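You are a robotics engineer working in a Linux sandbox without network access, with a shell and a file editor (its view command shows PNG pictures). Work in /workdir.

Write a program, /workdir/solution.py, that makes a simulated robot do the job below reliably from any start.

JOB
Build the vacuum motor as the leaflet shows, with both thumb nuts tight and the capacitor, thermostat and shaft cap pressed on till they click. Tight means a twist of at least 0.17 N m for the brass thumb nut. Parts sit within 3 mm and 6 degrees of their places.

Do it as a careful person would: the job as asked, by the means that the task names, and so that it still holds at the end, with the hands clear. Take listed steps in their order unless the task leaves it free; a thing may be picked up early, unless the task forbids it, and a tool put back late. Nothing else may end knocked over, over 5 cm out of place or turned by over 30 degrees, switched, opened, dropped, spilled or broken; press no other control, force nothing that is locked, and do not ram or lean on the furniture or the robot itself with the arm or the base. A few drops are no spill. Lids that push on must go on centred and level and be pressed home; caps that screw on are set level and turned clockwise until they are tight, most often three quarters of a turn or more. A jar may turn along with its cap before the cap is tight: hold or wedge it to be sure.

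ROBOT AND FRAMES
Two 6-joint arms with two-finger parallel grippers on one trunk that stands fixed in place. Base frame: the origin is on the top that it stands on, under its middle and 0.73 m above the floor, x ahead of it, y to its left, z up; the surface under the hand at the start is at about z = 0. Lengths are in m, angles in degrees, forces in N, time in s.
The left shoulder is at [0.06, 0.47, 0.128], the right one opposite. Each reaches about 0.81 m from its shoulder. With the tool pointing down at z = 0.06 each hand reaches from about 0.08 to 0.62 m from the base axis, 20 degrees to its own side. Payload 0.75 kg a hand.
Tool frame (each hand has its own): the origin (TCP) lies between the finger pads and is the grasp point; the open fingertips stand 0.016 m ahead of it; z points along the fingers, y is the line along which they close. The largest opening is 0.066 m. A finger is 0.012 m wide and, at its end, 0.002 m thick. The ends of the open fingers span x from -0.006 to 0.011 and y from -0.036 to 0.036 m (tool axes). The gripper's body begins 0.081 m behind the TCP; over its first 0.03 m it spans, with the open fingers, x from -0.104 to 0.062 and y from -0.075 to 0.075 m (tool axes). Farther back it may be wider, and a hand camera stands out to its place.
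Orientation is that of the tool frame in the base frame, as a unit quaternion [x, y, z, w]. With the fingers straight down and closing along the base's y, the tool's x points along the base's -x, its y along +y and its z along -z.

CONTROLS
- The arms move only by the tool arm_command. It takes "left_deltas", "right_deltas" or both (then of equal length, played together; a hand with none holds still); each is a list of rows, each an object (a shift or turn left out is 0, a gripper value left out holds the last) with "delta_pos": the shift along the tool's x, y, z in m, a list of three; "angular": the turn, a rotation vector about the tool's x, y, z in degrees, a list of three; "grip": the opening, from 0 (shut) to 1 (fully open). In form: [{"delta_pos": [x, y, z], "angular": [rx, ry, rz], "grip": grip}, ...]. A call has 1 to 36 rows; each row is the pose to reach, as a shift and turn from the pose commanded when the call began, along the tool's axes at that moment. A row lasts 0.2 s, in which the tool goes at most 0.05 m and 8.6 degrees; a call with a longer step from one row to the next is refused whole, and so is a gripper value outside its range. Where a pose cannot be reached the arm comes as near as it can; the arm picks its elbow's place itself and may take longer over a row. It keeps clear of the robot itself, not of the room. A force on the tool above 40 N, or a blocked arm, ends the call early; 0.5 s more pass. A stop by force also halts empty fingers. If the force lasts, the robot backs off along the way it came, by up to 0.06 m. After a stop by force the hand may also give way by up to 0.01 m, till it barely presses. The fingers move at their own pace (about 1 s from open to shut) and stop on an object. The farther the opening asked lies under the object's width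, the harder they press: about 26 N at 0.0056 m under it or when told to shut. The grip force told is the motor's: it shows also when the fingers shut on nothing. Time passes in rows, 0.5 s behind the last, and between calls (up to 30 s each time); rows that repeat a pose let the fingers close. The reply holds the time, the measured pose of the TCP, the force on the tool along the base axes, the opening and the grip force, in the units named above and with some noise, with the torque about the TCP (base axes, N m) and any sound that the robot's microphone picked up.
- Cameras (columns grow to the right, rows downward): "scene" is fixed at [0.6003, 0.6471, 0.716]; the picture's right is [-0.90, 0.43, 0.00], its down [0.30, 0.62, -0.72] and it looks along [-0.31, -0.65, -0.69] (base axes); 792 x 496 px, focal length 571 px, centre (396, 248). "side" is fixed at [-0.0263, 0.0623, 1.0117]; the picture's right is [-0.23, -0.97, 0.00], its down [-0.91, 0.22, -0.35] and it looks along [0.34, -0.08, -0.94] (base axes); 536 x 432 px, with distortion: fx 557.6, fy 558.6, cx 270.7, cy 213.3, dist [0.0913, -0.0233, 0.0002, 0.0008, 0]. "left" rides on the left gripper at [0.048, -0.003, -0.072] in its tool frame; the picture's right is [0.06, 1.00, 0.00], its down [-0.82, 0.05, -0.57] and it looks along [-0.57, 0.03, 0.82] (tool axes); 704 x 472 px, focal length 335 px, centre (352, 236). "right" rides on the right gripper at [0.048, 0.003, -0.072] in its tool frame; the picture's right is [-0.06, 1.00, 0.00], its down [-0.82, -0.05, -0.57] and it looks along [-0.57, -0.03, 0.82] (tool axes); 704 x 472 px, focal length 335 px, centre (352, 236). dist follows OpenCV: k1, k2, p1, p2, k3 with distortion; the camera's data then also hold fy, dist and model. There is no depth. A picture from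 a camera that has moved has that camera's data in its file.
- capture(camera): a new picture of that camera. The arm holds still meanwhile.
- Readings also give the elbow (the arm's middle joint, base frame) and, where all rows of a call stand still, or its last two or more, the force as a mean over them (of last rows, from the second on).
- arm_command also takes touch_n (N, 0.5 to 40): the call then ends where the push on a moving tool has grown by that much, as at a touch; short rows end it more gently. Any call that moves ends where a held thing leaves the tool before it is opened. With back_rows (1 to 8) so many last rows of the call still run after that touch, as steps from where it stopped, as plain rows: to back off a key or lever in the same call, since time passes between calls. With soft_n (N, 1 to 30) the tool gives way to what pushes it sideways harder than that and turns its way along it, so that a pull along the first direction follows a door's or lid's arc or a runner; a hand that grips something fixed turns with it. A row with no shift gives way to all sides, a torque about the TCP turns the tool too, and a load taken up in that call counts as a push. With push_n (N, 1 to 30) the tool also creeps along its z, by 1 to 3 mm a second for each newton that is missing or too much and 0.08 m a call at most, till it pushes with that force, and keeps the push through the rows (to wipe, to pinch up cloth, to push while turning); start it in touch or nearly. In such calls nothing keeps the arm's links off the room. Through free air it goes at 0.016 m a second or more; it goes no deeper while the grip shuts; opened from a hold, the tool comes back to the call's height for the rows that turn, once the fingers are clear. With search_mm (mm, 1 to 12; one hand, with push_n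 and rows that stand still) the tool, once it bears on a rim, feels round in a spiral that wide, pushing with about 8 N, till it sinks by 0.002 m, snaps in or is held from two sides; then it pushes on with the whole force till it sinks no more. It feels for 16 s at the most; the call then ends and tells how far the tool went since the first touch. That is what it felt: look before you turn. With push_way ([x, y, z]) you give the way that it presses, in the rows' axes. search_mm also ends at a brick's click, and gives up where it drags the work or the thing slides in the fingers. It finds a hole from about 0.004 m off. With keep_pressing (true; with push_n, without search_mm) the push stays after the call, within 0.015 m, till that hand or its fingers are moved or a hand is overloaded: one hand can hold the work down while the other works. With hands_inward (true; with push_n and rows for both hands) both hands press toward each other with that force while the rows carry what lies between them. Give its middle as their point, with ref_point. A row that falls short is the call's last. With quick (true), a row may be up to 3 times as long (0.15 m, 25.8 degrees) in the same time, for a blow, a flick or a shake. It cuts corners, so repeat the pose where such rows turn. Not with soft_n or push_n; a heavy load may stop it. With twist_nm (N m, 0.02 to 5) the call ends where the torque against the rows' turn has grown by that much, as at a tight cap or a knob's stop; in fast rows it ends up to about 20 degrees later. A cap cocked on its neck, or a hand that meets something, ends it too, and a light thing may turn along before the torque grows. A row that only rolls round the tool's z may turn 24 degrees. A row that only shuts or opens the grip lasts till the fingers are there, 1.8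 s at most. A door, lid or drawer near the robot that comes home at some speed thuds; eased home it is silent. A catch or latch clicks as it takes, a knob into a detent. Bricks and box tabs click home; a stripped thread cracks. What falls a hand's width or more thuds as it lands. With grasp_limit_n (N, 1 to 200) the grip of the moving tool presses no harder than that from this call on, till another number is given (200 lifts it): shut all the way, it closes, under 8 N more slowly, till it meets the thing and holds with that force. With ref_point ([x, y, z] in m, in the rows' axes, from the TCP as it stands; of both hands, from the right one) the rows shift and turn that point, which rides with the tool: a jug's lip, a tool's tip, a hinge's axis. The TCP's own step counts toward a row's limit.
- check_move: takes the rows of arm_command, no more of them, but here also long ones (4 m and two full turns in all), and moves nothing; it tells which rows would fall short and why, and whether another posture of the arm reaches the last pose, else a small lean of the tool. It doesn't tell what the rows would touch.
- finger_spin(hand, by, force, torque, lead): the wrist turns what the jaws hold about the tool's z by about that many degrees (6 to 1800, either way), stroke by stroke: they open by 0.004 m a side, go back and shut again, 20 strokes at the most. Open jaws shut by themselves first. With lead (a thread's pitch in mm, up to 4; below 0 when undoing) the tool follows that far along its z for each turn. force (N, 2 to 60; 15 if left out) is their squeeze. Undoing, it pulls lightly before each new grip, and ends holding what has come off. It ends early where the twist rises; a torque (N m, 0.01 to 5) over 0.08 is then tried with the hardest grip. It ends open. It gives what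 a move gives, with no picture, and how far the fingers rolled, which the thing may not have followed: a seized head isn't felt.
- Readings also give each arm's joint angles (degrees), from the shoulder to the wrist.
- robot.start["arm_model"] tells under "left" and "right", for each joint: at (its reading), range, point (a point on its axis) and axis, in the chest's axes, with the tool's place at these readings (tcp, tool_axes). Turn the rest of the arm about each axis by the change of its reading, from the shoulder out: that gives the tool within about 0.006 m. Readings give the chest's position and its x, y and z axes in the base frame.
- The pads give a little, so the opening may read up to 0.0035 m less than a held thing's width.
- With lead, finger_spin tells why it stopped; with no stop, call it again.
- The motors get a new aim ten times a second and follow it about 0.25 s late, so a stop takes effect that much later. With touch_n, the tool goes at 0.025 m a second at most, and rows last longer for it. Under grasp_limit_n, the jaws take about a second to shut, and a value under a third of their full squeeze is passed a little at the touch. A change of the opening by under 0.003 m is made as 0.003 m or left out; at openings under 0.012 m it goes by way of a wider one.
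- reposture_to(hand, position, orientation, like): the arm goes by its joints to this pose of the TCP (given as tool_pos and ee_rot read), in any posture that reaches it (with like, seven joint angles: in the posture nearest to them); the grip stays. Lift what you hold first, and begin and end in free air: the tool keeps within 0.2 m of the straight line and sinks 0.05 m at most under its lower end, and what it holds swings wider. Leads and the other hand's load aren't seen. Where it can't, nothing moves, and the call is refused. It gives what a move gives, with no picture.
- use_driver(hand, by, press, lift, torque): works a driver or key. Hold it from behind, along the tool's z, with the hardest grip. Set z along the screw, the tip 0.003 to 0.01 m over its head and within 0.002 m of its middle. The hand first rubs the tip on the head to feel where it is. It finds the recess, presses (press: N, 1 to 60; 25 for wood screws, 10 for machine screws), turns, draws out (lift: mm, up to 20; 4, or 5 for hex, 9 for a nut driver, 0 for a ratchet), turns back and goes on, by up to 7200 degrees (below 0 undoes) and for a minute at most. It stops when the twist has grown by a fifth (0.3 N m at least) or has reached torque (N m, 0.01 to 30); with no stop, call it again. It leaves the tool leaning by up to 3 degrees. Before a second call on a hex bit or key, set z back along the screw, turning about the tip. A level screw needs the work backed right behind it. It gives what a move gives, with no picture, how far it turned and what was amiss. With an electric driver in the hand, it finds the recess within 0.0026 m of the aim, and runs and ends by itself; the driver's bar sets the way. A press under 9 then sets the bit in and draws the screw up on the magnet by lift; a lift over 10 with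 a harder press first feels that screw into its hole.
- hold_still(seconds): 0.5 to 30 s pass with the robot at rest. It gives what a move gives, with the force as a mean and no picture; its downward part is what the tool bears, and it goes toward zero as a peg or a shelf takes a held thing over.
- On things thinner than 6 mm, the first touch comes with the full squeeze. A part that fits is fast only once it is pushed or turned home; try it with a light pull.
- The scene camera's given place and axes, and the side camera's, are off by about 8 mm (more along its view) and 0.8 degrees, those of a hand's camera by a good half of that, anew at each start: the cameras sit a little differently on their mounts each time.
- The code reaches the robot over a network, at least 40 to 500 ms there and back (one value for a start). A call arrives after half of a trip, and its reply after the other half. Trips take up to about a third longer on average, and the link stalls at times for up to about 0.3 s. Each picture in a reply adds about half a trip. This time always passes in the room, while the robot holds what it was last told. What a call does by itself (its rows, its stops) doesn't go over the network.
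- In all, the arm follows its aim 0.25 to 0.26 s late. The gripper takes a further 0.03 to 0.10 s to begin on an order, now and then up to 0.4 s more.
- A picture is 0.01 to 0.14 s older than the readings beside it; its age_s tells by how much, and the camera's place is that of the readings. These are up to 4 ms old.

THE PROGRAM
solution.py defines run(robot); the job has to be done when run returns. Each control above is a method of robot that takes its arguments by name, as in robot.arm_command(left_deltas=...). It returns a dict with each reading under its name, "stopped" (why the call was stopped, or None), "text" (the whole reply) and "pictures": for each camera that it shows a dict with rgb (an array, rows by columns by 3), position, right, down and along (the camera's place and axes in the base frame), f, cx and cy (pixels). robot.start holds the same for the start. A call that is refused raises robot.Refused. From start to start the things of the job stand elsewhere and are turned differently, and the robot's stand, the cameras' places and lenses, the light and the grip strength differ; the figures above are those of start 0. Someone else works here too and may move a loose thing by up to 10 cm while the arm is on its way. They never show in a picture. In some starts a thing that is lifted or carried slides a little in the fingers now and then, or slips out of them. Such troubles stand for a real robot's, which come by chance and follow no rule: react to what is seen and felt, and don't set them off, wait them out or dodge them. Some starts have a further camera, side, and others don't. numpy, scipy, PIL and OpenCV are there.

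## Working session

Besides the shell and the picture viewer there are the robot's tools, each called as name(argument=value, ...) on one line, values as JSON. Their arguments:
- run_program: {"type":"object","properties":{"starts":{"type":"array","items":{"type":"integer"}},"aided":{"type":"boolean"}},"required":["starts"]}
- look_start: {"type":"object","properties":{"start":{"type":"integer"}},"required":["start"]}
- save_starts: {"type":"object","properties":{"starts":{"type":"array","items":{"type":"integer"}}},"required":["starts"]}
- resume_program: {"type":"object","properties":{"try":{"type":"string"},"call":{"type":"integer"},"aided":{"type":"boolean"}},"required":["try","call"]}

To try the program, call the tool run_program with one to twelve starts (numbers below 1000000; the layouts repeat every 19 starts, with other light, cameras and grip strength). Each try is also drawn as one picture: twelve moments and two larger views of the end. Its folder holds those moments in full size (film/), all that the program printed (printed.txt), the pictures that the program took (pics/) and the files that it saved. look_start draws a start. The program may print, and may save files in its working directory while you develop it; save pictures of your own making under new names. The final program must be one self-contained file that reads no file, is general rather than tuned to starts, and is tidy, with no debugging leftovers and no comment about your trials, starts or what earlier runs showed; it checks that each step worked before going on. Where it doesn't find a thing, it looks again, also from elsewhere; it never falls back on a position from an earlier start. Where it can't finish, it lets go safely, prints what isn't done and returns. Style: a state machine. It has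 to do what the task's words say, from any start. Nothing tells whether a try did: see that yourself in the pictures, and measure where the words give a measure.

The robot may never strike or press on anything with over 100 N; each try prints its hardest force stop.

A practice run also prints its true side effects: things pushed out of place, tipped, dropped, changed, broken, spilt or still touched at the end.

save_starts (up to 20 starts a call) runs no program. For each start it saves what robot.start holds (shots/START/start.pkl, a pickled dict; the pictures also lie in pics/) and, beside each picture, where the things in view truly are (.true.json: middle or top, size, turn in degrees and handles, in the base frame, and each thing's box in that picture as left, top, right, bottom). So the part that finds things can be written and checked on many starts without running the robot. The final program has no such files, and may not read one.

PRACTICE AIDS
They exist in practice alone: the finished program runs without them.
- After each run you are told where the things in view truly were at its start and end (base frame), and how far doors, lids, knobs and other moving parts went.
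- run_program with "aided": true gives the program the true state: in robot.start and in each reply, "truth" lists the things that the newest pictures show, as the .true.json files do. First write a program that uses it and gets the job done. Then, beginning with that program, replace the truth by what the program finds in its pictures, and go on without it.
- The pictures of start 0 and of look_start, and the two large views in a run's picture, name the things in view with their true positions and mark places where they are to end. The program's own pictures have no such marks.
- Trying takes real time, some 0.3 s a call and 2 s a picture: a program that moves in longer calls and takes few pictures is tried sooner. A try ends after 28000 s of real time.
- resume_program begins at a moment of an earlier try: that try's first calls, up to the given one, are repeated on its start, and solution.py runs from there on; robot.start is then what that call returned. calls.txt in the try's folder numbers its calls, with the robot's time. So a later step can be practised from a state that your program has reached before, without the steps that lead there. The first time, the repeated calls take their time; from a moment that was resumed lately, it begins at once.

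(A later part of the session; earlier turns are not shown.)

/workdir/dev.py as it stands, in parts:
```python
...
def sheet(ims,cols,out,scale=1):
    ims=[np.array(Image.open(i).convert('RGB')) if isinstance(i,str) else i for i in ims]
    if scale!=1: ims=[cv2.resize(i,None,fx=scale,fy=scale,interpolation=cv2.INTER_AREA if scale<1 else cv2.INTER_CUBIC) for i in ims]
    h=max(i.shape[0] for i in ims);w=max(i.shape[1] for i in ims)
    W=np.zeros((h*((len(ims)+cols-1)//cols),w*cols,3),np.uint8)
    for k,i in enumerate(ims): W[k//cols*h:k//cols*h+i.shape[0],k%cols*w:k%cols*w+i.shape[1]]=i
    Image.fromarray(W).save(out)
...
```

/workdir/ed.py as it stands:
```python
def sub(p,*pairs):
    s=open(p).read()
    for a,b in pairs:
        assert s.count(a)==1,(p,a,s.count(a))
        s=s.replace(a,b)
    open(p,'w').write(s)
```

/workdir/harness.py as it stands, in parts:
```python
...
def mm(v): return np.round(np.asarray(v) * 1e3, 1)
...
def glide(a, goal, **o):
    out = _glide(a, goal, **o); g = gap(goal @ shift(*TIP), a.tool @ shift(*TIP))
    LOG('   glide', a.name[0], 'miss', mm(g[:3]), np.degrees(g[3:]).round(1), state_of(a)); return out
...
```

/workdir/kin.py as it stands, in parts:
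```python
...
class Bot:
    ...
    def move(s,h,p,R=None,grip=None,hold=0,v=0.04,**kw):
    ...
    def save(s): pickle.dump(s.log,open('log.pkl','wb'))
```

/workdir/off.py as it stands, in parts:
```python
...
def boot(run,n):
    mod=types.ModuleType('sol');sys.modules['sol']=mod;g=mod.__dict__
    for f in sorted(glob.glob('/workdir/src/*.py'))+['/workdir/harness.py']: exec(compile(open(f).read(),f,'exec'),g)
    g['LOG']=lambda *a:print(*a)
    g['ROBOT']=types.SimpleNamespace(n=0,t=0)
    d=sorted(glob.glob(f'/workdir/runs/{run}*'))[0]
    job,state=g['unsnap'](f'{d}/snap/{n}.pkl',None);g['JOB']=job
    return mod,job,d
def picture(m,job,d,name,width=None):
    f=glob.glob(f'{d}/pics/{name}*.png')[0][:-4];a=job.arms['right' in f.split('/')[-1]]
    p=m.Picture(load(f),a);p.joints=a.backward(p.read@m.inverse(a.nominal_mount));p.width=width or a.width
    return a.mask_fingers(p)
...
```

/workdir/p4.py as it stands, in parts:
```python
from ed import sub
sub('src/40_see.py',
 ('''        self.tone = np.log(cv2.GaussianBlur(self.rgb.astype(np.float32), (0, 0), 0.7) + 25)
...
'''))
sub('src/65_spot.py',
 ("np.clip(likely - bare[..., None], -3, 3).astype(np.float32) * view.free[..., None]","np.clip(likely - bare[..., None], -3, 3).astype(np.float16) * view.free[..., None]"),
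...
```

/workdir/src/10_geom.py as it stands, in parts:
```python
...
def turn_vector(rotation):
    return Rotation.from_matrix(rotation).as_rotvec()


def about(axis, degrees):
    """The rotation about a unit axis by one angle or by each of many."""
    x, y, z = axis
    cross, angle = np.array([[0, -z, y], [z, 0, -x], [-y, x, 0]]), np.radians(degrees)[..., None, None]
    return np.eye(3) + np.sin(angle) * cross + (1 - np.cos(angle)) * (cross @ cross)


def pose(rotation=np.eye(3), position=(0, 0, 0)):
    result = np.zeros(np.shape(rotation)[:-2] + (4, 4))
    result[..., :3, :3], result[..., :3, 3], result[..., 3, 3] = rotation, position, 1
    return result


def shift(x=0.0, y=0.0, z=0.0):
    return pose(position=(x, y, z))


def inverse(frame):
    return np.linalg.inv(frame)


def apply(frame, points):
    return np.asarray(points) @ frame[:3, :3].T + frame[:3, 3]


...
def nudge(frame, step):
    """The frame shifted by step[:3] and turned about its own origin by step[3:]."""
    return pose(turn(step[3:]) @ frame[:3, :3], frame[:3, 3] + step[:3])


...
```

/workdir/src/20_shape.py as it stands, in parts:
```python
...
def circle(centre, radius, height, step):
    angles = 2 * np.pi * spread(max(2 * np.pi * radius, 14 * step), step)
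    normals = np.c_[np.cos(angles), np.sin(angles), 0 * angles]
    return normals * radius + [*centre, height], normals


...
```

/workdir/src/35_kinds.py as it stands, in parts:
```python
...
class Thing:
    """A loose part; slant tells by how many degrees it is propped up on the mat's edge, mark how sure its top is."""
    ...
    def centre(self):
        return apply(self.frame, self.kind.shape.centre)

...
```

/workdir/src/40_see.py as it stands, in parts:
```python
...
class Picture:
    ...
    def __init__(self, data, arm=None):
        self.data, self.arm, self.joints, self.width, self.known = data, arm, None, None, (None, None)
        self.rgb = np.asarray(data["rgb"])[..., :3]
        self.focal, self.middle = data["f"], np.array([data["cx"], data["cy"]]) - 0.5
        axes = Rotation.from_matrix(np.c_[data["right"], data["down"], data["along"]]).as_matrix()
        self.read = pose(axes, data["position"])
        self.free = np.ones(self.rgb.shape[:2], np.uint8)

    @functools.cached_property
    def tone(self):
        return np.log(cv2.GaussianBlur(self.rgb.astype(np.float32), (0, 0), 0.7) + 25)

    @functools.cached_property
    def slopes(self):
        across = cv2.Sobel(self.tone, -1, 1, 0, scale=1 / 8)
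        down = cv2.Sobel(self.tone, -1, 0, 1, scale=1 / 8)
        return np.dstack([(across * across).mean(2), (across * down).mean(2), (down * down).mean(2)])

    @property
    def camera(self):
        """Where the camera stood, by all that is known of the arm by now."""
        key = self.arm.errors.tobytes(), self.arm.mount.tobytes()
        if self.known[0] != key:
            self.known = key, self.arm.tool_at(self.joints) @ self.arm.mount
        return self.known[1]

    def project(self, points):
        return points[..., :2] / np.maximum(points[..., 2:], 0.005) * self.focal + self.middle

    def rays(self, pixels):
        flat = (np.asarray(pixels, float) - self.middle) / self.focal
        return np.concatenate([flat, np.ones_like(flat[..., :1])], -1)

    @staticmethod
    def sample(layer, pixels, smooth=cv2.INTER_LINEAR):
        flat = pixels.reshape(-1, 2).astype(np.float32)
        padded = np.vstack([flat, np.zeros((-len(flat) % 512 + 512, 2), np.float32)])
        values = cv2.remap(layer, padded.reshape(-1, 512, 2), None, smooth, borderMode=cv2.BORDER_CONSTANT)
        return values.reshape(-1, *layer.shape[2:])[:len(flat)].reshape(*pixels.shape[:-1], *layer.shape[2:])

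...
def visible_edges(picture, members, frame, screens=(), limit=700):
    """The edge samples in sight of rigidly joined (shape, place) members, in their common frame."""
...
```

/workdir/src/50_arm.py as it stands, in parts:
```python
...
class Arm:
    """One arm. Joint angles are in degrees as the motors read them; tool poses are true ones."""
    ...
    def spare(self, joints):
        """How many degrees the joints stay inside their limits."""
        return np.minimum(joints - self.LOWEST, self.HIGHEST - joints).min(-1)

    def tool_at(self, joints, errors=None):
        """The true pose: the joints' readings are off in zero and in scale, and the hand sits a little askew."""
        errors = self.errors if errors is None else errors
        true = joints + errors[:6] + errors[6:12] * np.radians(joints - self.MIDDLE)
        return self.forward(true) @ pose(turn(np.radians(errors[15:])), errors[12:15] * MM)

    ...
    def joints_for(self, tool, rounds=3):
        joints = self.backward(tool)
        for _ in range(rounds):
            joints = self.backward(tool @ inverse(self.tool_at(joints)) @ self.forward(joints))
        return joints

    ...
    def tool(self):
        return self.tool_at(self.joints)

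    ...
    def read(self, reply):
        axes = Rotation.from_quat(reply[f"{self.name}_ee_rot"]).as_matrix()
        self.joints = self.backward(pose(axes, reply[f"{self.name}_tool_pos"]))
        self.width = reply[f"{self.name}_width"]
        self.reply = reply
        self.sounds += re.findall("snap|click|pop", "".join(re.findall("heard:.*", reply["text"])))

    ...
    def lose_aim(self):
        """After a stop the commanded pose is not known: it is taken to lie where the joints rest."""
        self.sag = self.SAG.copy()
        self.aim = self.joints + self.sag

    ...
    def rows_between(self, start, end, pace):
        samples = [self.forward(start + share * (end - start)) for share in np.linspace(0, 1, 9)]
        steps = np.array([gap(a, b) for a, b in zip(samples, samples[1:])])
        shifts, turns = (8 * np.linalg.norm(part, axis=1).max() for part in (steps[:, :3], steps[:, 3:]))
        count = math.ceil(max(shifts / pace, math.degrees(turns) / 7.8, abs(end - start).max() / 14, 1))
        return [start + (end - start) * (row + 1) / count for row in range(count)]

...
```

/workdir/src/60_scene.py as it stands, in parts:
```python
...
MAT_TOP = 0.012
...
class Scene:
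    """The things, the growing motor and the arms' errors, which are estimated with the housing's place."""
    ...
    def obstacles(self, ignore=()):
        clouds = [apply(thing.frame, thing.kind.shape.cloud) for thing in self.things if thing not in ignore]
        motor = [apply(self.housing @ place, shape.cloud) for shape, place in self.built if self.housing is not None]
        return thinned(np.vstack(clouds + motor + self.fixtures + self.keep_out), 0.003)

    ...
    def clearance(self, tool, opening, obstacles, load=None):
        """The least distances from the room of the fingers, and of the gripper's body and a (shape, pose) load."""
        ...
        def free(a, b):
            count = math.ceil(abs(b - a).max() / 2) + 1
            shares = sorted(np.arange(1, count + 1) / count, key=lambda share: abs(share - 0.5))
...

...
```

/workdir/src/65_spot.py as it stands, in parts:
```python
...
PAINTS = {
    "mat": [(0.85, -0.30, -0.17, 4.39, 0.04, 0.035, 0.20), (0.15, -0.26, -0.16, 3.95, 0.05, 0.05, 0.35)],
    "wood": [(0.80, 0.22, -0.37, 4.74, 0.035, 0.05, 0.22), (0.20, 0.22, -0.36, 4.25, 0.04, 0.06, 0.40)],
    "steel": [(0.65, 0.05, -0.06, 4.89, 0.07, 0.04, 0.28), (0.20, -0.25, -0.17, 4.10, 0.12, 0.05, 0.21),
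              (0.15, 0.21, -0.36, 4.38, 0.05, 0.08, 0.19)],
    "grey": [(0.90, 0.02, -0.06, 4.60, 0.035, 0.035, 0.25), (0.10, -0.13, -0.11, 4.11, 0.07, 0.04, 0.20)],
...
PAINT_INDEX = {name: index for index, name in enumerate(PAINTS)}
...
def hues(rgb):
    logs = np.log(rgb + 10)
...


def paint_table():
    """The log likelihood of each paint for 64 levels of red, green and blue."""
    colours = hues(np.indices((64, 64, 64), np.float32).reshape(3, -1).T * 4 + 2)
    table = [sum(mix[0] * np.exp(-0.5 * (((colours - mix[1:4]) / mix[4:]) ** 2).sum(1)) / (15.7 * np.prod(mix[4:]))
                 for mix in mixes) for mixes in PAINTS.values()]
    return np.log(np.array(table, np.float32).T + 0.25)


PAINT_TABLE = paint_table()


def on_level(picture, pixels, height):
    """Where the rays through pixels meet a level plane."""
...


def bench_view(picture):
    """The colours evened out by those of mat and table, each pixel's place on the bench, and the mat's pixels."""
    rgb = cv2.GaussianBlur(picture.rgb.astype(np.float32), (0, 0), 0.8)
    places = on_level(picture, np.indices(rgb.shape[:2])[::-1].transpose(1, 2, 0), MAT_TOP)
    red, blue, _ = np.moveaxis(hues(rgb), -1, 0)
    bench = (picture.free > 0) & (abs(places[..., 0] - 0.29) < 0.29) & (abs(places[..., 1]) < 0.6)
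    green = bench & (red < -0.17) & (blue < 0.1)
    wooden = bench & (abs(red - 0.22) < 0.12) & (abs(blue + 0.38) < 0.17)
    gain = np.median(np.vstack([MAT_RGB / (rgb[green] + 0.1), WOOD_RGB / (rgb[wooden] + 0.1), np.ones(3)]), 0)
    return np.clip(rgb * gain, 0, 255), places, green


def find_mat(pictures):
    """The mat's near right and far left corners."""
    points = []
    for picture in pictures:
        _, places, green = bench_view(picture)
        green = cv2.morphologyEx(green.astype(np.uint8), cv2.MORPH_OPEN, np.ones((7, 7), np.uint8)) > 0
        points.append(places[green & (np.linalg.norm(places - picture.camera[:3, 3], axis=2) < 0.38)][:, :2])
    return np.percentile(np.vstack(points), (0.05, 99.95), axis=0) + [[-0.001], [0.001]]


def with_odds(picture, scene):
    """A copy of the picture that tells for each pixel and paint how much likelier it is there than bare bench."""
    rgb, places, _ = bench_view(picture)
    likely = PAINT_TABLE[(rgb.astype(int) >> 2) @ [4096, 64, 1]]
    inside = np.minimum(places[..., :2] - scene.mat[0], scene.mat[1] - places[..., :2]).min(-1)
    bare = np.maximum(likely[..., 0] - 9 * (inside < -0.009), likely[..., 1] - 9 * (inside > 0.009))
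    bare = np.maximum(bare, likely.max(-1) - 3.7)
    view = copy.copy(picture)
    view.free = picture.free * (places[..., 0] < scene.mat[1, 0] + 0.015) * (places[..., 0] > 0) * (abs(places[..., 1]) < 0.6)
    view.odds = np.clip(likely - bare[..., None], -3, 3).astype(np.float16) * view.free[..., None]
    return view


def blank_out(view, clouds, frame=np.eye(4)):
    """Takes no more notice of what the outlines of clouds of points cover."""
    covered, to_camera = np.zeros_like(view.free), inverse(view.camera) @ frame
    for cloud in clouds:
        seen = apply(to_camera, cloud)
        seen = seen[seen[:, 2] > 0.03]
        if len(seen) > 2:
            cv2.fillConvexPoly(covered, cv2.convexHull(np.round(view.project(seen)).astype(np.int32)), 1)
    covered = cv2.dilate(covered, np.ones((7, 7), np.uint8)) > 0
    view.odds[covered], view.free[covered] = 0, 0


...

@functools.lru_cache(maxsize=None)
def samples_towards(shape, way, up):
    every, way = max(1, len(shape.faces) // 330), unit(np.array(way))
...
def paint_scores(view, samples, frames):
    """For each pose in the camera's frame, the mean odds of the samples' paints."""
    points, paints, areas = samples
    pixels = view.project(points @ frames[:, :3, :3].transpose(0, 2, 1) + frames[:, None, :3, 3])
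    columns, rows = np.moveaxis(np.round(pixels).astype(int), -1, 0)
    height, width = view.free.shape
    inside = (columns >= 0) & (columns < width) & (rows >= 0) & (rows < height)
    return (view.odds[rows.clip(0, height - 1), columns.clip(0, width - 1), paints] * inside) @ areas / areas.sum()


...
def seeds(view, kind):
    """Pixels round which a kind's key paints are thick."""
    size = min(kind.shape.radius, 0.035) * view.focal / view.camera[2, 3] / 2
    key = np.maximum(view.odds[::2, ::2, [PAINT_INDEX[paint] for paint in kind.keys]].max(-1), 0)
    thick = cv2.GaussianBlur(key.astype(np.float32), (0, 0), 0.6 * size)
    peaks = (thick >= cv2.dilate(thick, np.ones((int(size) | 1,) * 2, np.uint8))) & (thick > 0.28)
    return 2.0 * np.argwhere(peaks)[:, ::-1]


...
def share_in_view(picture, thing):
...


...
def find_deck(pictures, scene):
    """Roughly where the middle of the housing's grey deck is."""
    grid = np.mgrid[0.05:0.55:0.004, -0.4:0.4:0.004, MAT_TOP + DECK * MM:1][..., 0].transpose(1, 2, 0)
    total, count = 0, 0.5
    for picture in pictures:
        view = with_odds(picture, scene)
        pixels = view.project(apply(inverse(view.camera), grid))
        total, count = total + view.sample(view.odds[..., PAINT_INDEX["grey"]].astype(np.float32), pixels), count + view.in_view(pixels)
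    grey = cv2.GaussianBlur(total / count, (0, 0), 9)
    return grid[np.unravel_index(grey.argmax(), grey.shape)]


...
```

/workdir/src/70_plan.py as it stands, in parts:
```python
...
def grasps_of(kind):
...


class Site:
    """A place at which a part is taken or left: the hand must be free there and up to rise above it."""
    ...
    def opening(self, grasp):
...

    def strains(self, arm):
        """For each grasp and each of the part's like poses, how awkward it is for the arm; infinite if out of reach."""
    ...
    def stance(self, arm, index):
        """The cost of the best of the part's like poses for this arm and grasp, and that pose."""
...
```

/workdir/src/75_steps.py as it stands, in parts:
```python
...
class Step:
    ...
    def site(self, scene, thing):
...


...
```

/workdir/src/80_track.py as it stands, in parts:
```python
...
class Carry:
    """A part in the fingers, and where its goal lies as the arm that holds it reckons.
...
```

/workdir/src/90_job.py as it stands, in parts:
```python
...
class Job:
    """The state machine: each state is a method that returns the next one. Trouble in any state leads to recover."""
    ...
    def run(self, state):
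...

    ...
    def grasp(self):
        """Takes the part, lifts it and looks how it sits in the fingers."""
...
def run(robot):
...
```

```bash
cd /workdir; head -30 t26.py; ls runs/032_start6; tail -5 mon.txt
```

```text
from dev import *
import sys
def sends(run):
    out=[]
    with open(glob.glob(f'runs/{run}*')[0]+'/sends.pkl','rb') as f:
        while 1:
            try: out.append(pickle.load(f))
            except EOFError: return out
np.set_printoptions(precision=2)
if __name__=='__main__':
  lo,hi=int(sys.argv[2]),int(sys.argv[3])
  for n,name,q0,a0,aims,q1,sag,F,M,t,ok in sends(sys.argv[1]):
    if lo<=n<=hi:
        seq=np.vstack([a0,aims]);d=np.diff(seq,axis=0);last=np.array([next((x for x in d[::-1,j] if abs(x)>1e-6),0) for j in range(6)])
        print(n,name[0],len(aims),'dq',(q1-q0).round(1).tolist(),'last',''.join('+-'[int(x<0)] if x else '0' for x in last),'aim-q',(aims[-1]-q1).round(2).tolist())
calls.txt
dbg
film
film.png
log.txt
pics
printed.txt
sends.pkl
snap
solution.py
08:27 356 0.38 1
08:28 359 0.45 1
08:29 368 0.16 1
08:30 376 0.13 1
08:31 356 0.04 1
```

```bash
cd /workdir && python3 - <<'E'
from ed import sub
sub('src/40_see.py',
('''    @functools.cached_property
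    def tone(self):
        return np.log(cv2.GaussianBlur(self.rgb.astype(np.float32), (0, 0), 0.7) + 25)

    @functools.cached_property
    def slopes(self):
        across = cv2.Sobel(self.tone, -1, 1, 0, scale=1 / 8)
        down = cv2.Sobel(self.tone, -1, 0, 1, scale=1 / 8)
        return np.dstack([(across * across).mean(2), (across * down).mean(2), (down * down).mean(2)])
''','''    @property
    @functools.lru_cache(maxsize=4)
    def tone(self):
        return cv2.log(cv2.GaussianBlur(self.rgb.astype(np.float32), (0, 0), 0.7) + 25)

    @property
    @functools.lru_cache(maxsize=4)
    def slopes(self):
        across = cv2.Sobel(self.tone, -1, 1, 0, scale=1 / 8)
        down = cv2.Sobel(self.tone, -1, 0, 1, scale=1 / 8)
        return cv2.merge([cv2.transform(a * b, np.full((1, 3), 1 / 3)) for a, b in ((across, across), (across, down), (down, down))])
'''))
sub('src/65_spot.py',
('''def paint_table():
    """The log likelihood of each paint for 64 levels of red, green and blue."""
    colours = hues(np.indices((64, 64, 64), np.float32).reshape(3, -1).T * 4 + 2)
    table = [sum(mix[0] * np.exp(-0.5 * (((colours - mix[1:4]) / mix[4:]) ** 2).sum(1)) / (15.7 * np.prod(mix[4:]))
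                 for mix in mixes) for mixes in PAINTS.values()]
    return np.log(np.array(table, np.float32).T + 0.25)


PAINT_TABLE = paint_table()
''','''def odds_table():
    """How much likelier each paint is than bare bench, in fortieths of a log.

    There is a row for each of 64 levels of red, green and blue: over the table, over the mat's edge and over the mat.
    The last row stands for a pixel that tells nothing.
    """
    colours = hues(np.indices((64, 64, 64), np.float32).reshape(3, -1).T * 4 + 2)
    likely = [np.log(0.25 + sum(mix[0] * np.exp(-0.5 * (((colours - mix[1:4]) / mix[4:]) ** 2).sum(1)) / (15.7 * np.prod(mix[4:]))
                                for mix in mixes), dtype=np.float32) for mixes in PAINTS.values()]
    bare = np.maximum([likely[1], np.maximum(*likely[:2]), likely[0]], functools.reduce(np.maximum, likely) - 3.7)
    return np.stack([np.append(np.round(40 * np.clip(paint - bare, -3, 3)), 0).astype(np.int8) for paint in likely], 1)


ODDS = odds_table()
'''),
('''    """A copy of the picture that tells for each pixel and paint how much likelier it is there than bare bench."""
    rgb, places, _ = bench_view(picture)
    likely = PAINT_TABLE[(rgb.astype(int) >> 2) @ [4096, 64, 1]]
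    inside = np.minimum(places[..., :2] - scene.mat[0], scene.mat[1] - places[..., :2]).min(-1)
    bare = np.maximum(likely[..., 0] - 9 * (inside < -0.009), likely[..., 1] - 9 * (inside > 0.009))
    bare = np.maximum(bare, likely.max(-1) - 3.7)
    view = copy.copy(picture)
    view.free = picture.free * (places[..., 0] < scene.mat[1, 0] + 0.015) * (places[..., 0] > 0) * (abs(places[..., 1]) < 0.6)
    view.odds = np.clip(likely - bare[..., None], -3, 3).astype(np.float16) * view.free[..., None]
    return view
''','''    """A copy of the picture that has for each pixel its row in the table of odds."""
    rgb, places, _ = bench_view(picture)
    x, y = places[..., 0], places[..., 1]
    ground = np.digitize(np.min([x - scene.mat[0, 0], y - scene.mat[0, 1], scene.mat[1, 0] - x, scene.mat[1, 1] - y], 0), (-0.009, 0.009))
    view = copy.copy(picture)
    view.free = picture.free * (x < scene.mat[1, 0] + 0.015) * (x > 0) * (abs(y) < 0.6)
    view.rows = np.where(view.free, ground * 64 ** 3 + (rgb.astype(np.uint8) >> 2) @ np.array([4096, 64, 1], np.int32), -1).astype(np.int32)
    return view


def odds_of(view, paint, every=1):
    return ODDS[view.rows[::every, ::every], PAINT_INDEX[paint]].astype(np.float32) / 40
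'''),
("view.odds[covered], view.free[covered] = 0, 0","view.rows[covered], view.free[covered] = -1, 0"),
("return (view.odds[rows.clip(0, height - 1), columns.clip(0, width - 1), paints] * inside) @ areas / areas.sum()",
 "return (ODDS[view.rows[rows.clip(0, height - 1), columns.clip(0, width - 1)], paints] * inside) @ areas / (40 * areas.sum())"),
('''    key = np.maximum(view.odds[::2, ::2, [PAINT_INDEX[paint] for paint in kind.keys]].max(-1), 0)
    thick = cv2.GaussianBlur(key.astype(np.float32), (0, 0), 0.6 * size)''',
'''    thick = cv2.GaussianBlur(np.max([odds_of(view, paint, 2) for paint in kind.keys], 0, initial=0), (0, 0), 0.6 * size)'''),
('view.sample(view.odds[..., PAINT_INDEX["grey"]].astype(np.float32), pixels)','view.sample(odds_of(view, "grey"), pixels)'),
("@functools.lru_cache(maxsize=None)\ndef samples_towards","@functools.lru_cache(maxsize=2000)\ndef samples_towards"),
("places = on_level(picture, np.indices(rgb.shape[:2])[::-1].transpose(1, 2, 0), MAT_TOP)",
 "places = np.array([on_level(picture, row, MAT_TOP)[:, :2].astype(np.float32)\n                       for row in np.indices(rgb.shape[:2], np.int16)[::-1].transpose(1, 2, 0)])"),
("points.append(places[green & (np.linalg.norm(places - picture.camera[:3, 3], axis=2) < 0.38)][:, :2])",
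 "near = ((places - picture.camera[:2, 3]) ** 2).sum(2) + (picture.camera[2, 3] - MAT_TOP) ** 2 < 0.38 ** 2\n        points.append(places[green & near][::3])"),
)
E
python3 t40.py 032_start6; cat > t41.py <<'E'
import cProfile,pstats,sys
sys.argv=['t40.py','032_start6']
cProfile.run(open('t40.py').read(),'/tmp/p.prof')
pstats.Stats('/tmp/p.prof').sort_stats('cumtime').print_stats(32)
E
python3 t41.py | tail -38 | cut -c1-130
```

```text
start ['81876', '37908', '43968']
boot ['157044', '61320', '52672']
13 pics ['157044', '98876', '56712']
True cpu 38.820553168 ['224076', '132724', '59080']
fan [ 0.3 -0.7 -0.7] 1
thumb nut [-0.3 -1.3  0.5] 1
brush [-0.9 -0.7  0.1] 0
thermostat [4.  0.5 0. ] 4
CacheInfo(hits=11707, misses=4529, maxsize=2000, currsize=2000)
   Ordered by: cumulative time
   List reduced from 2895 to 32 due to restriction <32>

   ncalls  tottime  percall  cumtime  percall filename:lineno(function)
    548/1    0.009    0.000   54.543   54.543 {built-in method builtins.exec}
        1    0.002    0.002   52.016   52.016 /workdir/harness.py:125(g)
        1    0.001    0.001   52.013   52.013 /workdir/src/90_job.py:144(take_stock)
        1    0.236    0.236   52.012   52.012 /workdir/src/65_spot.py:270(spot)
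      382    0.114    0.000   39.244    0.103 /workdir/src/65_spot.py:178(sight)
87289/63183    0.146    0.000   27.297    0.000 {built-in method builtins.sorted}
     1114    0.549    0.000   23.737    0.021 /workdir/src/65_spot.py:189(refine)
     1114    0.025    0.000   19.710    0.018 /workdir/harness.py:111(fit)
     1114    0.117    0.000   19.685    0.018 /workdir/src/40_see.py:167(fit)
    14008    0.625    0.000   18.453    0.001 /workdir/src/65_spot.py:169(slid)
    15149    0.058    0.000   18.061    0.001 /workdir/src/65_spot.py:182(<genexpr>)
     2228    0.774    0.000   14.617    0.007 /workdir/src/40_see.py:154(settle)
    18464    6.687    0.000   12.164    0.001 /workdir/src/65_spot.py:125(paint_scores)
      146    0.001    0.000    9.120    0.062 /workdir/src/65_spot.py:292(<genexpr>)
      144    0.012    0.000    9.119    0.063 /workdir/src/65_spot.py:260(confirmed)
      306    0.007    0.000    8.808    0.029 /workdir/src/65_spot.py:256(resighted)
     5570    1.754    0.000    8.545    0.002 /workdir/src/40_see.py:119(edge_pulls)
    16236    0.459    0.000    5.337    0.000 /workdir/src/65_spot.py:107(painted_samples)
    19724    0.261    0.000    5.106    0.000 /workdir/src/10_geom.py:75(gap)
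     2228    0.286    0.000    4.890    0.002 /workdir/src/40_see.py:81(visible_edges)
     6757    0.203    0.000    4.543    0.001 /workdir/src/20_shape.py:122(hides)
    19724    1.303    0.000    4.322    0.000 /workdir/src/10_geom.py:25(turn_vector)
    27809    1.364    0.000    4.137    0.000 /workdir/src/20_shape.py:31(passage)
     5885    0.144    0.000    3.820    0.001 {built-in method builtins.sum}
     4529    0.947    0.000    3.586    0.001 /workdir/src/65_spot.py:113(samples_towards)
    44970    3.505    0.000    3.505    0.000 /workdir/src/40_see.py:34(project)
   438818    3.436    0.000    3.436    0.000 {method 'reduce' of 'numpy.ufunc' objects}
    22280    0.613    0.000    3.213    0.000 /workdir/src/40_see.py:126(<genexpr>)
     2228    0.102    0.000    2.652    0.001 /workdir/src/40_see.py:69(hidden)
     1829    0.368    0.000    2.523    0.001 /workdir/src/65_spot.py:148(resting_poses)
    34034    0.380    0.000    2.456    0.000 /workdir/src/40_see.py:41(sample)
     2228    0.107    0.000    2.405    0.001 /workdir/src/40_see.py:96(edge_scores)
```

```bash
cd /workdir && python3 - <<'E'
from ed import sub
sub('src/10_geom.py',
('''    return Rotation.from_matrix(rotation).as_rotvec()
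''','''    if rotation.trace() > 2.9999:
        return (rotation - rotation.T)[[2, 0, 1], [1, 2, 0]] / 2
    return cv2.Rodrigues(rotation)[0][:, 0]
'''))
E
cat > fake.py <<'E'
"kinematic dry run of the whole job on a surveyed layout: fake.py RUN [seed]"
from off import *
import time,copy,traceback
def first_snap(run):
    d=sorted(glob.glob(f'runs/{run}*'))[0]
    return sorted(int(f.split('/')[-1][:-4]) for f in glob.glob(d+'/snap/*.pkl'))[1]
class Refused(Exception): pass
def dry(run,seed=0,verbose=False,n=None,prep=None,stop=None):
    m,job,d=boot(run,n or first_snap(run));rng=np.random.default_rng(seed)
    m.LOG=lambda *a:None
    for k,v in vars(m.Job.__new__(m.Job)).items(): pass
    job.robot=types.SimpleNamespace(Refused=Refused)
    out=[];clock=[0.0]
    def send(a,aims,grip=None):
        for q in aims:
            if a.spare(q-a.sag)<-7: out.append(f'LIMIT{np.round(q-a.sag)}');break
        a.aim=aims[-1];a.joints=a.aim-a.sag;clock[0]+=0.2*len(aims)+0.8
        g=np.ravel(grip)[-1] if grip is not None else None
        if g is not None: a.width=g if g>0 else job.move.grasp.width
    def follow(a,path,pace=0.04,grip=None,free=True):
        aims=[];at=a.joints
        for q in path: aims+=a.rows_between(at+a.sag,q+a.sag,pace);at=q
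        end=a.joints_for(m.nudge(a.tool_at(path[-1]),np.r_[rng.normal(size=3)*[.0005,.0005,.0008]*(seed>0),0,0,0]))
        send(a,aims+[end+a.sag],grip)
    m.Arm.send=send;m.Arm.follow=follow;m.Arm.glide=m._glide;m.Arm.shove=m._shove
    def jump(a,tool): a.joints=a.joints_for(tool);a.lose_aim()
    m.Arm.jump=jump
    def look(a): clock[0]+=1;return types.SimpleNamespace(arm=a,camera=a.tool@a.mount,joints=a.joints)
    m.Arm.look=look
    m.Arm.press=lambda a,*x,**o:a.sounds.append('snap')
    def examine(job,last):
        t=job.thing;f=m.Thing(t.kind,t.frame.copy(),t.slant,1.0);f.lead=1
        if not hasattr(t,'seen') and seed:
            C=m.shift(*t.centre);f.frame=m.shift(*rng.normal(size=2)*.002)@C@m.pose(m.about(m.Z,rng.normal()*3))@m.inverse(C)@t.frame
        if t.kind.shape is m.CAPACITOR and t.mark==0 and rng.random()<.5 and abs(t.frame[2,2])<.5: f.frame=f.frame@t.kind.over
        return f
    m.Job.examine=examine
    m.Carry.check=lambda c,p:None;m.Carry.watch=lambda c,p:True;m.Job.watch=lambda j:None
    m.Carry.sink=lambda c,h,aside,slack:(c.arm.glide(c.tool_at(h,aside),pace=.004,free=False),True)[1]
    m.Scene.shows=lambda *a:True;m.Scene.find_motor=lambda *a:None;m.Job.take_stock=lambda *a:True
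    def screw(job):
        a=job.carry.arm;out.append(f'sweep{job.sweep[1]-job.sweep[0]:.0f}');s=job.sweep[0]+rng.random()*(job.sweep[1]-job.sweep[0]);a.send([np.r_[a.aim[:5],s]]);return job.release
    m.Job.screw=screw
    if prep: prep(m,job)
    state=job.choose;t0=time.process_time();slow=0;troubles=0
    while state and state.__name__!='report':
        name=state.__name__;t=time.process_time();kind=job.todo[0].kind.name if job.todo else ''
        if stop and stop(job,name): return m,job
        if name=='choose': out.append('| '+kind[:7])
        try: state=state()
        except m.Trouble as e:
            out.append(f'[{name}! {e}]');job.troubles.append(str(e));troubles+=1
            if verbose: return m,job,out
            if troubles>4: break
            state=job.recover
        if name=='plan' and job.move: mv=job.move;out.append(f"{mv.arm.name[0]}{mv.grasp.lean}{'*' if mv.target is job.goal else ''}"+(f'({mv.cost:.0f})' if mv.cost>5.5 else ''))
        t=time.process_time()-t
        if t>6: out.append(f'<{name} {t:.0f}s>')
    print(run,seed,f'cpu{time.process_time()-t0:.0f} sim{clock[0]:.0f}',' '.join(out),flush=True)
    return m,job,out
if __name__=='__main__':
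    for a in sys.argv[2:]: dry(a,int(sys.argv[1]))
E
(timeout 560 python3 fake.py 1 032_start0 032_start1 032_start3 032_start4 032_start5 032_start6 > /tmp/f1.txt 2>&1 &) ; timeout 560 python3 fake.py 1 032_start7 032_start8 032_start9 032_start10 032_start11 032_start12; cat /tmp/f1.txt
```

```text
032_start7 1 cpu39 sim1047 | thermos l-40 l10* [approach! there is no way to the part] | thermos r10* | capacit l50 l20* | bearing l40* <plan 7s> | steel s l20* | steel s l-40* | field c l0* | armatur r50* | brush p l10* | brush l20* | brush l10* | nylon s l10* | nylon s r10* | end bra r20* | thumb n r10 l0* sweep119 | thumb n r0* sweep114 | bearing l10* | fan r20* | shaft c r20*
032_start8 1 cpu45 sim1056 | thermos l50 r10* | capacit l50 l30* | bearing r50* <plan 8s> [bring! there is no way to the motor] | bearing l50* <plan 11s> | steel s l20* | steel s l20* | field c l10* | armatur l-50* | brush p l20* | brush r10* | brush r10* | nylon s r20* | nylon s r10* | end bra r10* | thumb n l0* sweep124 | thumb n r0* sweep114 | bearing l45* | fan r10* | shaft c r10*
032_start9 1 cpu22 sim223 | thermos l100 <plan 13s> [plan! no grasp was found] | thermos [plan! no grasp was found] | thermos [plan! no grasp was found] | thermos [plan! no grasp was found] | thermos [plan! no grasp was found]
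032_start10 1 cpu48 sim1226 | thermos l60 l10* [bring! there is no way to the motor] | thermos r10* | capacit l45 r20* | bearing l40* <plan 6s> | steel s l20* | steel s l50* | field c l0* | armatur l100 l45* | brush p l10* | brush r20* | brush r0 l0* | nylon s l30* | nylon s r10* | end bra r20* | thumb n r10 l0* sweep114 | thumb n r10 l0* sweep84 | bearing [plan! no grasp was found] | bearing [plan! no grasp was found] | bearing [plan! no grasp was found] | bearing [plan! no grasp was found]
032_start11 1 cpu7 sim182 | thermos [plan! no grasp was found] | thermos [plan! no grasp was found] | thermos [plan! no grasp was found] | thermos [plan! no grasp was found] | thermos [plan! no grasp was found]
032_start12 1 cpu39 sim1012 | thermos l50 l10* | capacit l45 r10* | bearing r50*(6) <plan 13s> | steel s l20* | steel s l20* | field c l10* | armatur l-50* | brush p l20* | brush l10* | brush r10* | nylon s r20* | nylon s r10* | end bra r10* | thumb n r10 l0* sweep119 | thumb n r0* sweep114 | bearing r20* | fan r20* | shaft c r10*
032_start0 1 cpu57 sim1140 | thermos l50(6) r10* | capacit l45 l10* | bearing l50*(6) <plan 13s> | steel s l30* | steel s l20* | field c l10* | armatur l90 l50* | brush p l20* | brush r0* | brush r20 r0* | nylon s l-70 <plan 7s> l50* | nylon s r10* | end bra r10* | thumb n r10 l0* sweep114 | thumb n r0* sweep124 | bearing r10* | fan r10* | shaft c r10*
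032_start1 1 cpu14 sim292 | thermos l60(7) l10* | capacit l40 [plan! no grasp was found] | capacit [plan! no grasp was found] | capacit [plan! no grasp was found] | capacit [plan! no grasp was found] | capacit [plan! no grasp was found]
032_start3 1 cpu39 sim1134 | thermos l45 l10* | capacit l50 l20* | bearing l40* | steel s l30* | steel s l-40* | field c l0* | armatur l50* | brush p l10* | brush l0* | brush r10 l10* [bring! there is no way to the motor] | brush l-10* | nylon s l45* | nylon s r20* | end bra r40* | thumb n r10 l0* sweep119 | thumb n [plan! no grasp was found] | thumb n [plan! no grasp was found] | thumb n [plan! no grasp was found] | thumb n [plan! no grasp was found]
032_start4 1 cpu6 sim182 | thermos [plan! no grasp was found] | thermos [plan! no grasp was found] | thermos [plan! no grasp was found] | thermos [plan! no grasp was found] | thermos [plan! no grasp was found]
032_start5 1 cpu45 sim1115 | thermos l-40 l10* [approach! there is no way to the part] | thermos r10* | capacit l-45 l20* | bearing l40* <plan 10s> | steel s l30* | steel s l30* | field c l0* | armatur l-50* | brush p l10* | brush r10* | brush l30 l10* | nylon s l10* | nylon s r10* | end bra r20* | thumb n r10 l0* sweep114 | thumb n r0* sweep39 | bearing l10* | fan r20* | shaft c r20*
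032_start6 1 cpu38 sim1159 | thermos l45 l10* | capacit l45 l10* | bearing l40* <plan 6s> | steel s l30* | steel s l30* | field c l0* | armatur l100 r45* | brush p l10* | brush l10* | brush l30* | nylon s l20* | nylon s l0* | end bra l10* | thumb n r10 l0* sweep124 | thumb n r10 l0* sweep84 | bearing l10* | fan r30* | shaft c r45(6) l10*
```

```bash
cd /workdir && cat > why.py <<'E'
from fake import *
def plan_view(m,job,path='v/a.png',extra=(),box=(0.0,0.55,-0.6,0.6),k=1100):
    sc=job.scene;W=int((box[3]-box[2])*k);H=int((box[1]-box[0])*k);im=np.full((H,W,3),235,np.uint8)
    px=lambda p:np.c_[(box[3]-p[:,1])*k,(box[1]-p[:,0])*k].astype(int)
    a,b=px(sc.mat);cv2.rectangle(im,tuple(a.tolist()),tuple(b.tolist()),(190,220,190),-1)
    def dots(P,c=None):
        P=P[np.argsort(P[:,2])]
        for (u,v),z in zip(px(P),P[:,2]): cv2.circle(im,(int(u),int(v)),1,c or (int(min(255,z*1500)),0,int(max(0,200-z*1500))),-1)
    dots(sc.obstacles())
    for t in sc.things: u,v=px(t.centre[None])[0];cv2.putText(im,t.kind.name[:7],(int(u)+10,int(v)),0,.45,(0,0,0),1,cv2.LINE_AA)
    for P in extra: dots(P,(255,120,0))
    if job.thing: dots(m.apply(job.thing.frame,job.thing.kind.shape.cloud),(0,160,0))
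    Image.fromarray(im).save(path);return im
def site_report(m,site,arm,top=12):
    G=m.grasps_of(site.kind);S=site.strains(arm);rows=[]
    for i,g in enumerate(G):
        if np.isfinite(S[i]).any():
            best=None
            for tw in np.flatnonzero(np.isfinite(S[i])):
                T=site.frames[tw]@g.frame
                c=np.min([site.scene.clearance(m.shift(z=h)@T,site.opening(g),site.obstacles) for h in (0,site.rise/2,site.rise)],0)
                key=min(c[0]-site.least,c[1]-.006)
                if best is None or key>best[0]: best=key,c,tw,T
            rows.append((best[0],f'lean {g.lean} grip{g.grip} c{g.cost:.1f} strain {S[i,best[2]]:.1f} clear {m.mm(best[1])} z{best[3][:3,2].round(2)} stance {site.stance(arm,i)[0]:.1f}'))
    print(arm.name,len(rows),'reachable of',len(G))
    for r in sorted(rows,key=lambda r:-r[0])[:top]: print('  ',r[1])
if __name__=='__main__':
    ims=[]
    for run in sys.argv[2:]:
        m,job,out=dry(run,int(sys.argv[1]),True);print(run,' '.join(out[-4:]));np.set_printoptions(precision=2)
        t=job.thing;print(t.kind.name,m.mm(t.centre),'axis',t.frame[:3,2],'slant',t.slant,'housing',job.scene.place)
        src=m.Site(job.scene,t.kind,t.frame,job.scene.obstacles([t]))
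        for a in job.arms: site_report(m,src,a,4)
        print('goal')
        for a in job.arms: site_report(m,job.goal,a,2)
        ims.append(plan_view(m,job,k=800))
    sheet(ims,2,'v/a.png')
E
python3 why.py 1 032_start4 032_start11 032_start9 032_start1
```

```text
032_start4 | thermos [plan! no grasp was found]
thermostat [345.4 299.8   7.5] axis [0.91 0.42 0.  ] slant 0 housing [320.51 -73.05 -89.19]
left 84 reachable of 120
   lean 90 grip(0, 18, 90, 15.6) c0.7 strain 1.3 clear [ 1.1 40. ] z[ 0.15 -0.31 -0.94] stance inf
   lean -90 grip(0, 18, 90, 15.6) c0.7 strain 1.7 clear [ 1.1 40. ] z[ 0.15 -0.31 -0.94] stance inf
   lean 80 grip(0, 18, 90, 15.6) c0.7 strain 1.4 clear [ 0.3 40. ] z[-0.01 -0.38 -0.93] stance inf
   lean -80 grip(0, 18, 90, 15.6) c0.7 strain 2.6 clear [ 0.3 40. ] z[-0.01 -0.38 -0.93] stance inf
right 0 reachable of 120
goal
left 12 reachable of 120
   lean 20 grip(0, 18, 90, 15.6) c0.7 strain 0.8 clear [ 8.3 25. ] z[ 0.32 -0.11 -0.94] stance 1.2
   lean 30 grip(0, 18, 90, 15.6) c0.7 strain 0.9 clear [ 7.8 40. ] z[ 0.49 -0.08 -0.87] stance 1.2
right 21 reachable of 120
   lean 10 grip(0, 18, 90, 15.6) c0.7 strain 0.4 clear [ 9.2 16.8] z[ 0.17 -0.03 -0.98] stance 0.9
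   lean -10 grip(0, 18, 90, 15.6) c0.7 strain 0.8 clear [ 8.8 17.2] z[ 0.15  0.09 -0.98] stance 1.4
032_start11 | thermos [plan! no grasp was found]
thermostat [169.7 335.9   7.8] axis [-0.52 -0.85 -0.  ] slant 0 housing [267.6   40.48 -90.02]
left 84 reachable of 120
   lean 60 grip(0, 18, 90, 15.6) c0.7 strain 1.8 clear [-0.7  3.4] z[ 0.52  0.27 -0.81] stance inf
   lean 50 grip(0, 18, 90, 15.6) c0.7 strain 1.8 clear [-1.3 13.3] z[ 0.56  0.41 -0.72] stance inf
   lean 45 grip(0, 18, 90, 15.6) c0.7 strain 1.9 clear [-1.5  8.8] z[ 0.58  0.48 -0.66] stance inf
   lean 60 grip(0, 18, 90, 15.6) c0.3 strain 1.8 clear [-2.4  3.4] z[ 0.52  0.27 -0.81] stance inf
right 0 reachable of 120
goal
left 21 reachable of 120
   lean 10 grip(0, 18, 90, 15.6) c0.7 strain 0.4 clear [ 9.2 15.5] z[ 0.17 -0.   -0.98] stance 0.9
   lean -10 grip(0, 18, 90, 15.6) c0.7 strain 0.6 clear [ 8.8 17.2] z[ 0.15  0.09 -0.98] stance 1.1
right 21 reachable of 120
   lean 10 grip(0, 18, 90, 15.6) c0.7 strain 0.4 clear [ 9.2 15.5] z[ 0.17 -0.   -0.98] stance 0.9
   lean -10 grip(0, 18, 90, 15.6) c0.7 strain 0.7 clear [ 8.8 17.2] z[ 0.15  0.09 -0.98] stance 1.3
032_start9 | thermos l100 <plan 10s> [plan! no grasp was found]
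thermostat [137.1  -0.6   3.5] axis [-0. -1. -0.] slant 0 housing [319.75  93.69 -89.89]
left 63 reachable of 120
   lean 90 grip(0, 18, 90, 15.6) c0.7 strain 0.7 clear [ 1.  15.3] z[-0.17  0.   -0.98] stance inf
   lean 100 grip(0, 18, 90, 15.6) c0.7 strain 0.6 clear [ 0.1 15.3] z[-0.17 -0.17 -0.97] stance inf
   lean -100 grip(0, 18, 90, 15.6) c0.7 strain 2.0 clear [ 0.1 15.3] z[-0.17 -0.17 -0.97] stance inf
   lean 80 grip(0, 18, 90, 15.6) c0.7 strain 0.9 clear [ 0.1 15.3] z[-0.17  0.17 -0.97] stance inf
right 57 reachable of 120
   lean -60 grip(0, 18, 90, 15.6) c0.7 strain 1.2 clear [1.6 7.6] z[ 0.    0.5  -0.87] stance inf
   lean 60 grip(0, 18, 90, 15.6) c0.7 strain 1.8 clear [1.6 7.6] z[ 0.    0.5  -0.87] stance inf
   lean 90 grip(0, 18, 90, 15.6) c0.7 strain 1.6 clear [ 1.  15.3] z[-0.17  0.   -0.98] stance inf
   lean -90 grip(0, 18, 90, 15.6) c0.7 strain 0.7 clear [ 1.  15.3] z[-0.17  0.   -0.98] stance inf
goal
left 21 reachable of 120
   lean 10 grip(0, 18, 90, 15.6) c0.7 strain 0.3 clear [ 9.2 16.6] z[ 0.17  0.   -0.98] stance 0.8
   lean -10 grip(0, 18, 90, 15.6) c0.7 strain 0.6 clear [ 9.1 17.5] z[ 0.15  0.09 -0.98] stance 1.1
right 18 reachable of 120
   lean 10 grip(0, 18, 90, 15.6) c0.7 strain 0.9 clear [ 9.2 16.6] z[ 0.17  0.   -0.98] stance 1.2
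   lean -10 grip(0, 18, 90, 15.6) c0.7 strain 0.8 clear [ 9.1 17.5] z[ 0.15  0.09 -0.98] stance 1.4
032_start1 l10* | capacit l40 [plan! no grasp was found]
capacitor [172.5 359.4  18.6] axis [-0.82 -0.57  0.01] slant 0 housing [267.04  -9.12 -89.53]
left 84 reachable of 240
   lean 140 grip(0, 19, 0, 20) c0.7 strain 1.9 clear [4.  4.8] z[-0.63 -0.44 -0.64] stance inf
   lean 140 grip(0, 19, 0, 20) c0.3 strain 1.9 clear [2.7 3.8] z[-0.63 -0.44 -0.64] stance inf
   lean 140 grip(0, 19, 0, 20) c0.0 strain 1.9 clear [1.4 3.8] z[-0.63 -0.44 -0.64] stance inf
   lean -140 grip(0, 19, 0, 20) c0.3 strain 1.2 clear [2.7 3.7] z[-0.63 -0.44 -0.64] stance inf
right 0 reachable of 240
goal
left 42 reachable of 240
   lean 10 grip(0, 19, 0, 20) c0.7 strain 0.4 clear [10.  14.7] z[ 0.17  0.   -0.98] stance 1.0
   lean 20 grip(0, 19, 0, 20) c0.7 strain 0.5 clear [ 8.8 28.1] z[ 0.34  0.   -0.94] stance 1.0
right 42 reachable of 240
   lean 10 grip(0, 19, 0, 20) c0.7 strain 0.4 clear [10.  14.7] z[ 0.17  0.   -0.98] stance 1.0
   lean 20 grip(0, 19, 0, 20) c0.7 strain 0.6 clear [ 8.8 28.1] z[ 0.34  0.   -0.94] stance 1.0
```

View /workdir/v/a.png

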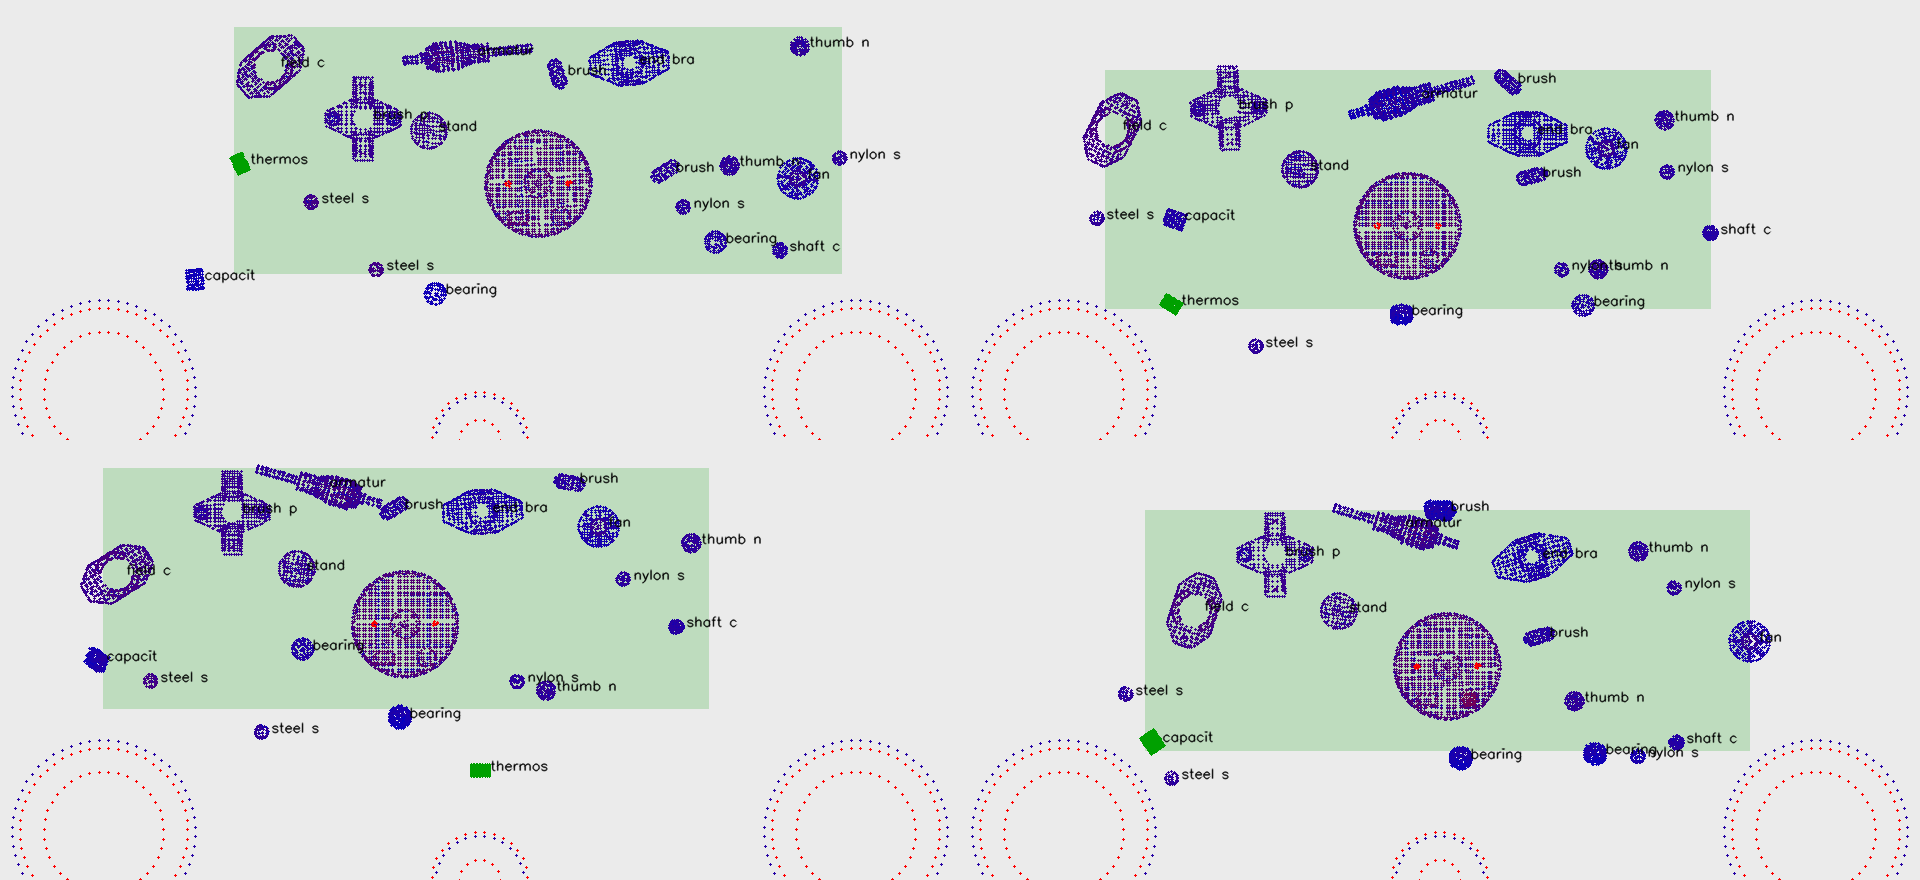

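```bash
cd /workdir && cat > t42.py <<'E'
"crops of the survey pictures round a thing"
from fake import *
ims=[]
for a in sys.argv[1:]:
    run,name=a.split(':');n=first_snap(run);m,job,d=boot(run,n)
    caps=[int(l.split()[0]) for l in open(d+'/calls.txt') if 'capture' in l and int(l.split()[0])<=n]
    P=[pic(m,job,d,c,0.066) for c in caps]
    t=[t for t in job.scene.things if t.kind.name.startswith(name)][0];print(m.mm(t.centre),m.mm(job.scene.mat).tolist())
    P=sorted([p for p in P if m.share_in_view(p,t)>.9],key=lambda p:np.linalg.norm(p.camera[:3,3]-t.centre))[:4]
    for p in (P*4)[:4]:
        F=m.inverse(p.camera)@t.frame;k=5
        im=cv2.resize(p.rgb,None,fx=k,fy=k,interpolation=cv2.INTER_CUBIC)
        E,_=m.visible_edges(p,[(t.kind.shape,np.eye(4))],F)
        (x0,y0),(x1,y1)=job.scene.mat;s=np.linspace(0,1,300)
        M=np.vstack([np.c_[x0+(x1-x0)*s,y+0*s,.012+0*s] for y in (y0,y1)]+[np.c_[x+0*s,y0+(y1-y0)*s,.012+0*s] for x in (x0,x1)])
        for u,v in (p.project(np.vstack([m.apply(F,E),m.apply(m.inverse(p.camera),M)]))+.5)*k:
            if abs(u)<1e4 and abs(v)<1e4: cv2.circle(im,(int(u),int(v)),1,(255,0,255),-1)
        u,v=(p.project(m.apply(F,t.kind.shape.centre))*k).astype(int);im=np.pad(im,((200,200),(200,200),(0,0)))
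        ims.append(im[v:v+400,u:u+400])
sheet(ims,4,'v/a.png')
E
python3 t42.py 032_start4:therm 032_start11:therm 032_start1:capa
```

```text
Traceback (most recent call last):
  File "/workdir/t42.py", line 6, in <module>
    caps=[int(l.split()[0]) for l in open(d+'/calls.txt') if 'capture' in l and int(l.split()[0])<=n]
                                     ~~~~^^^^^^^^^^^^^^^^
FileNotFoundError: [Errno 2] No such file or directory: '/workdir/runs/032_start4/calls.txt'
```

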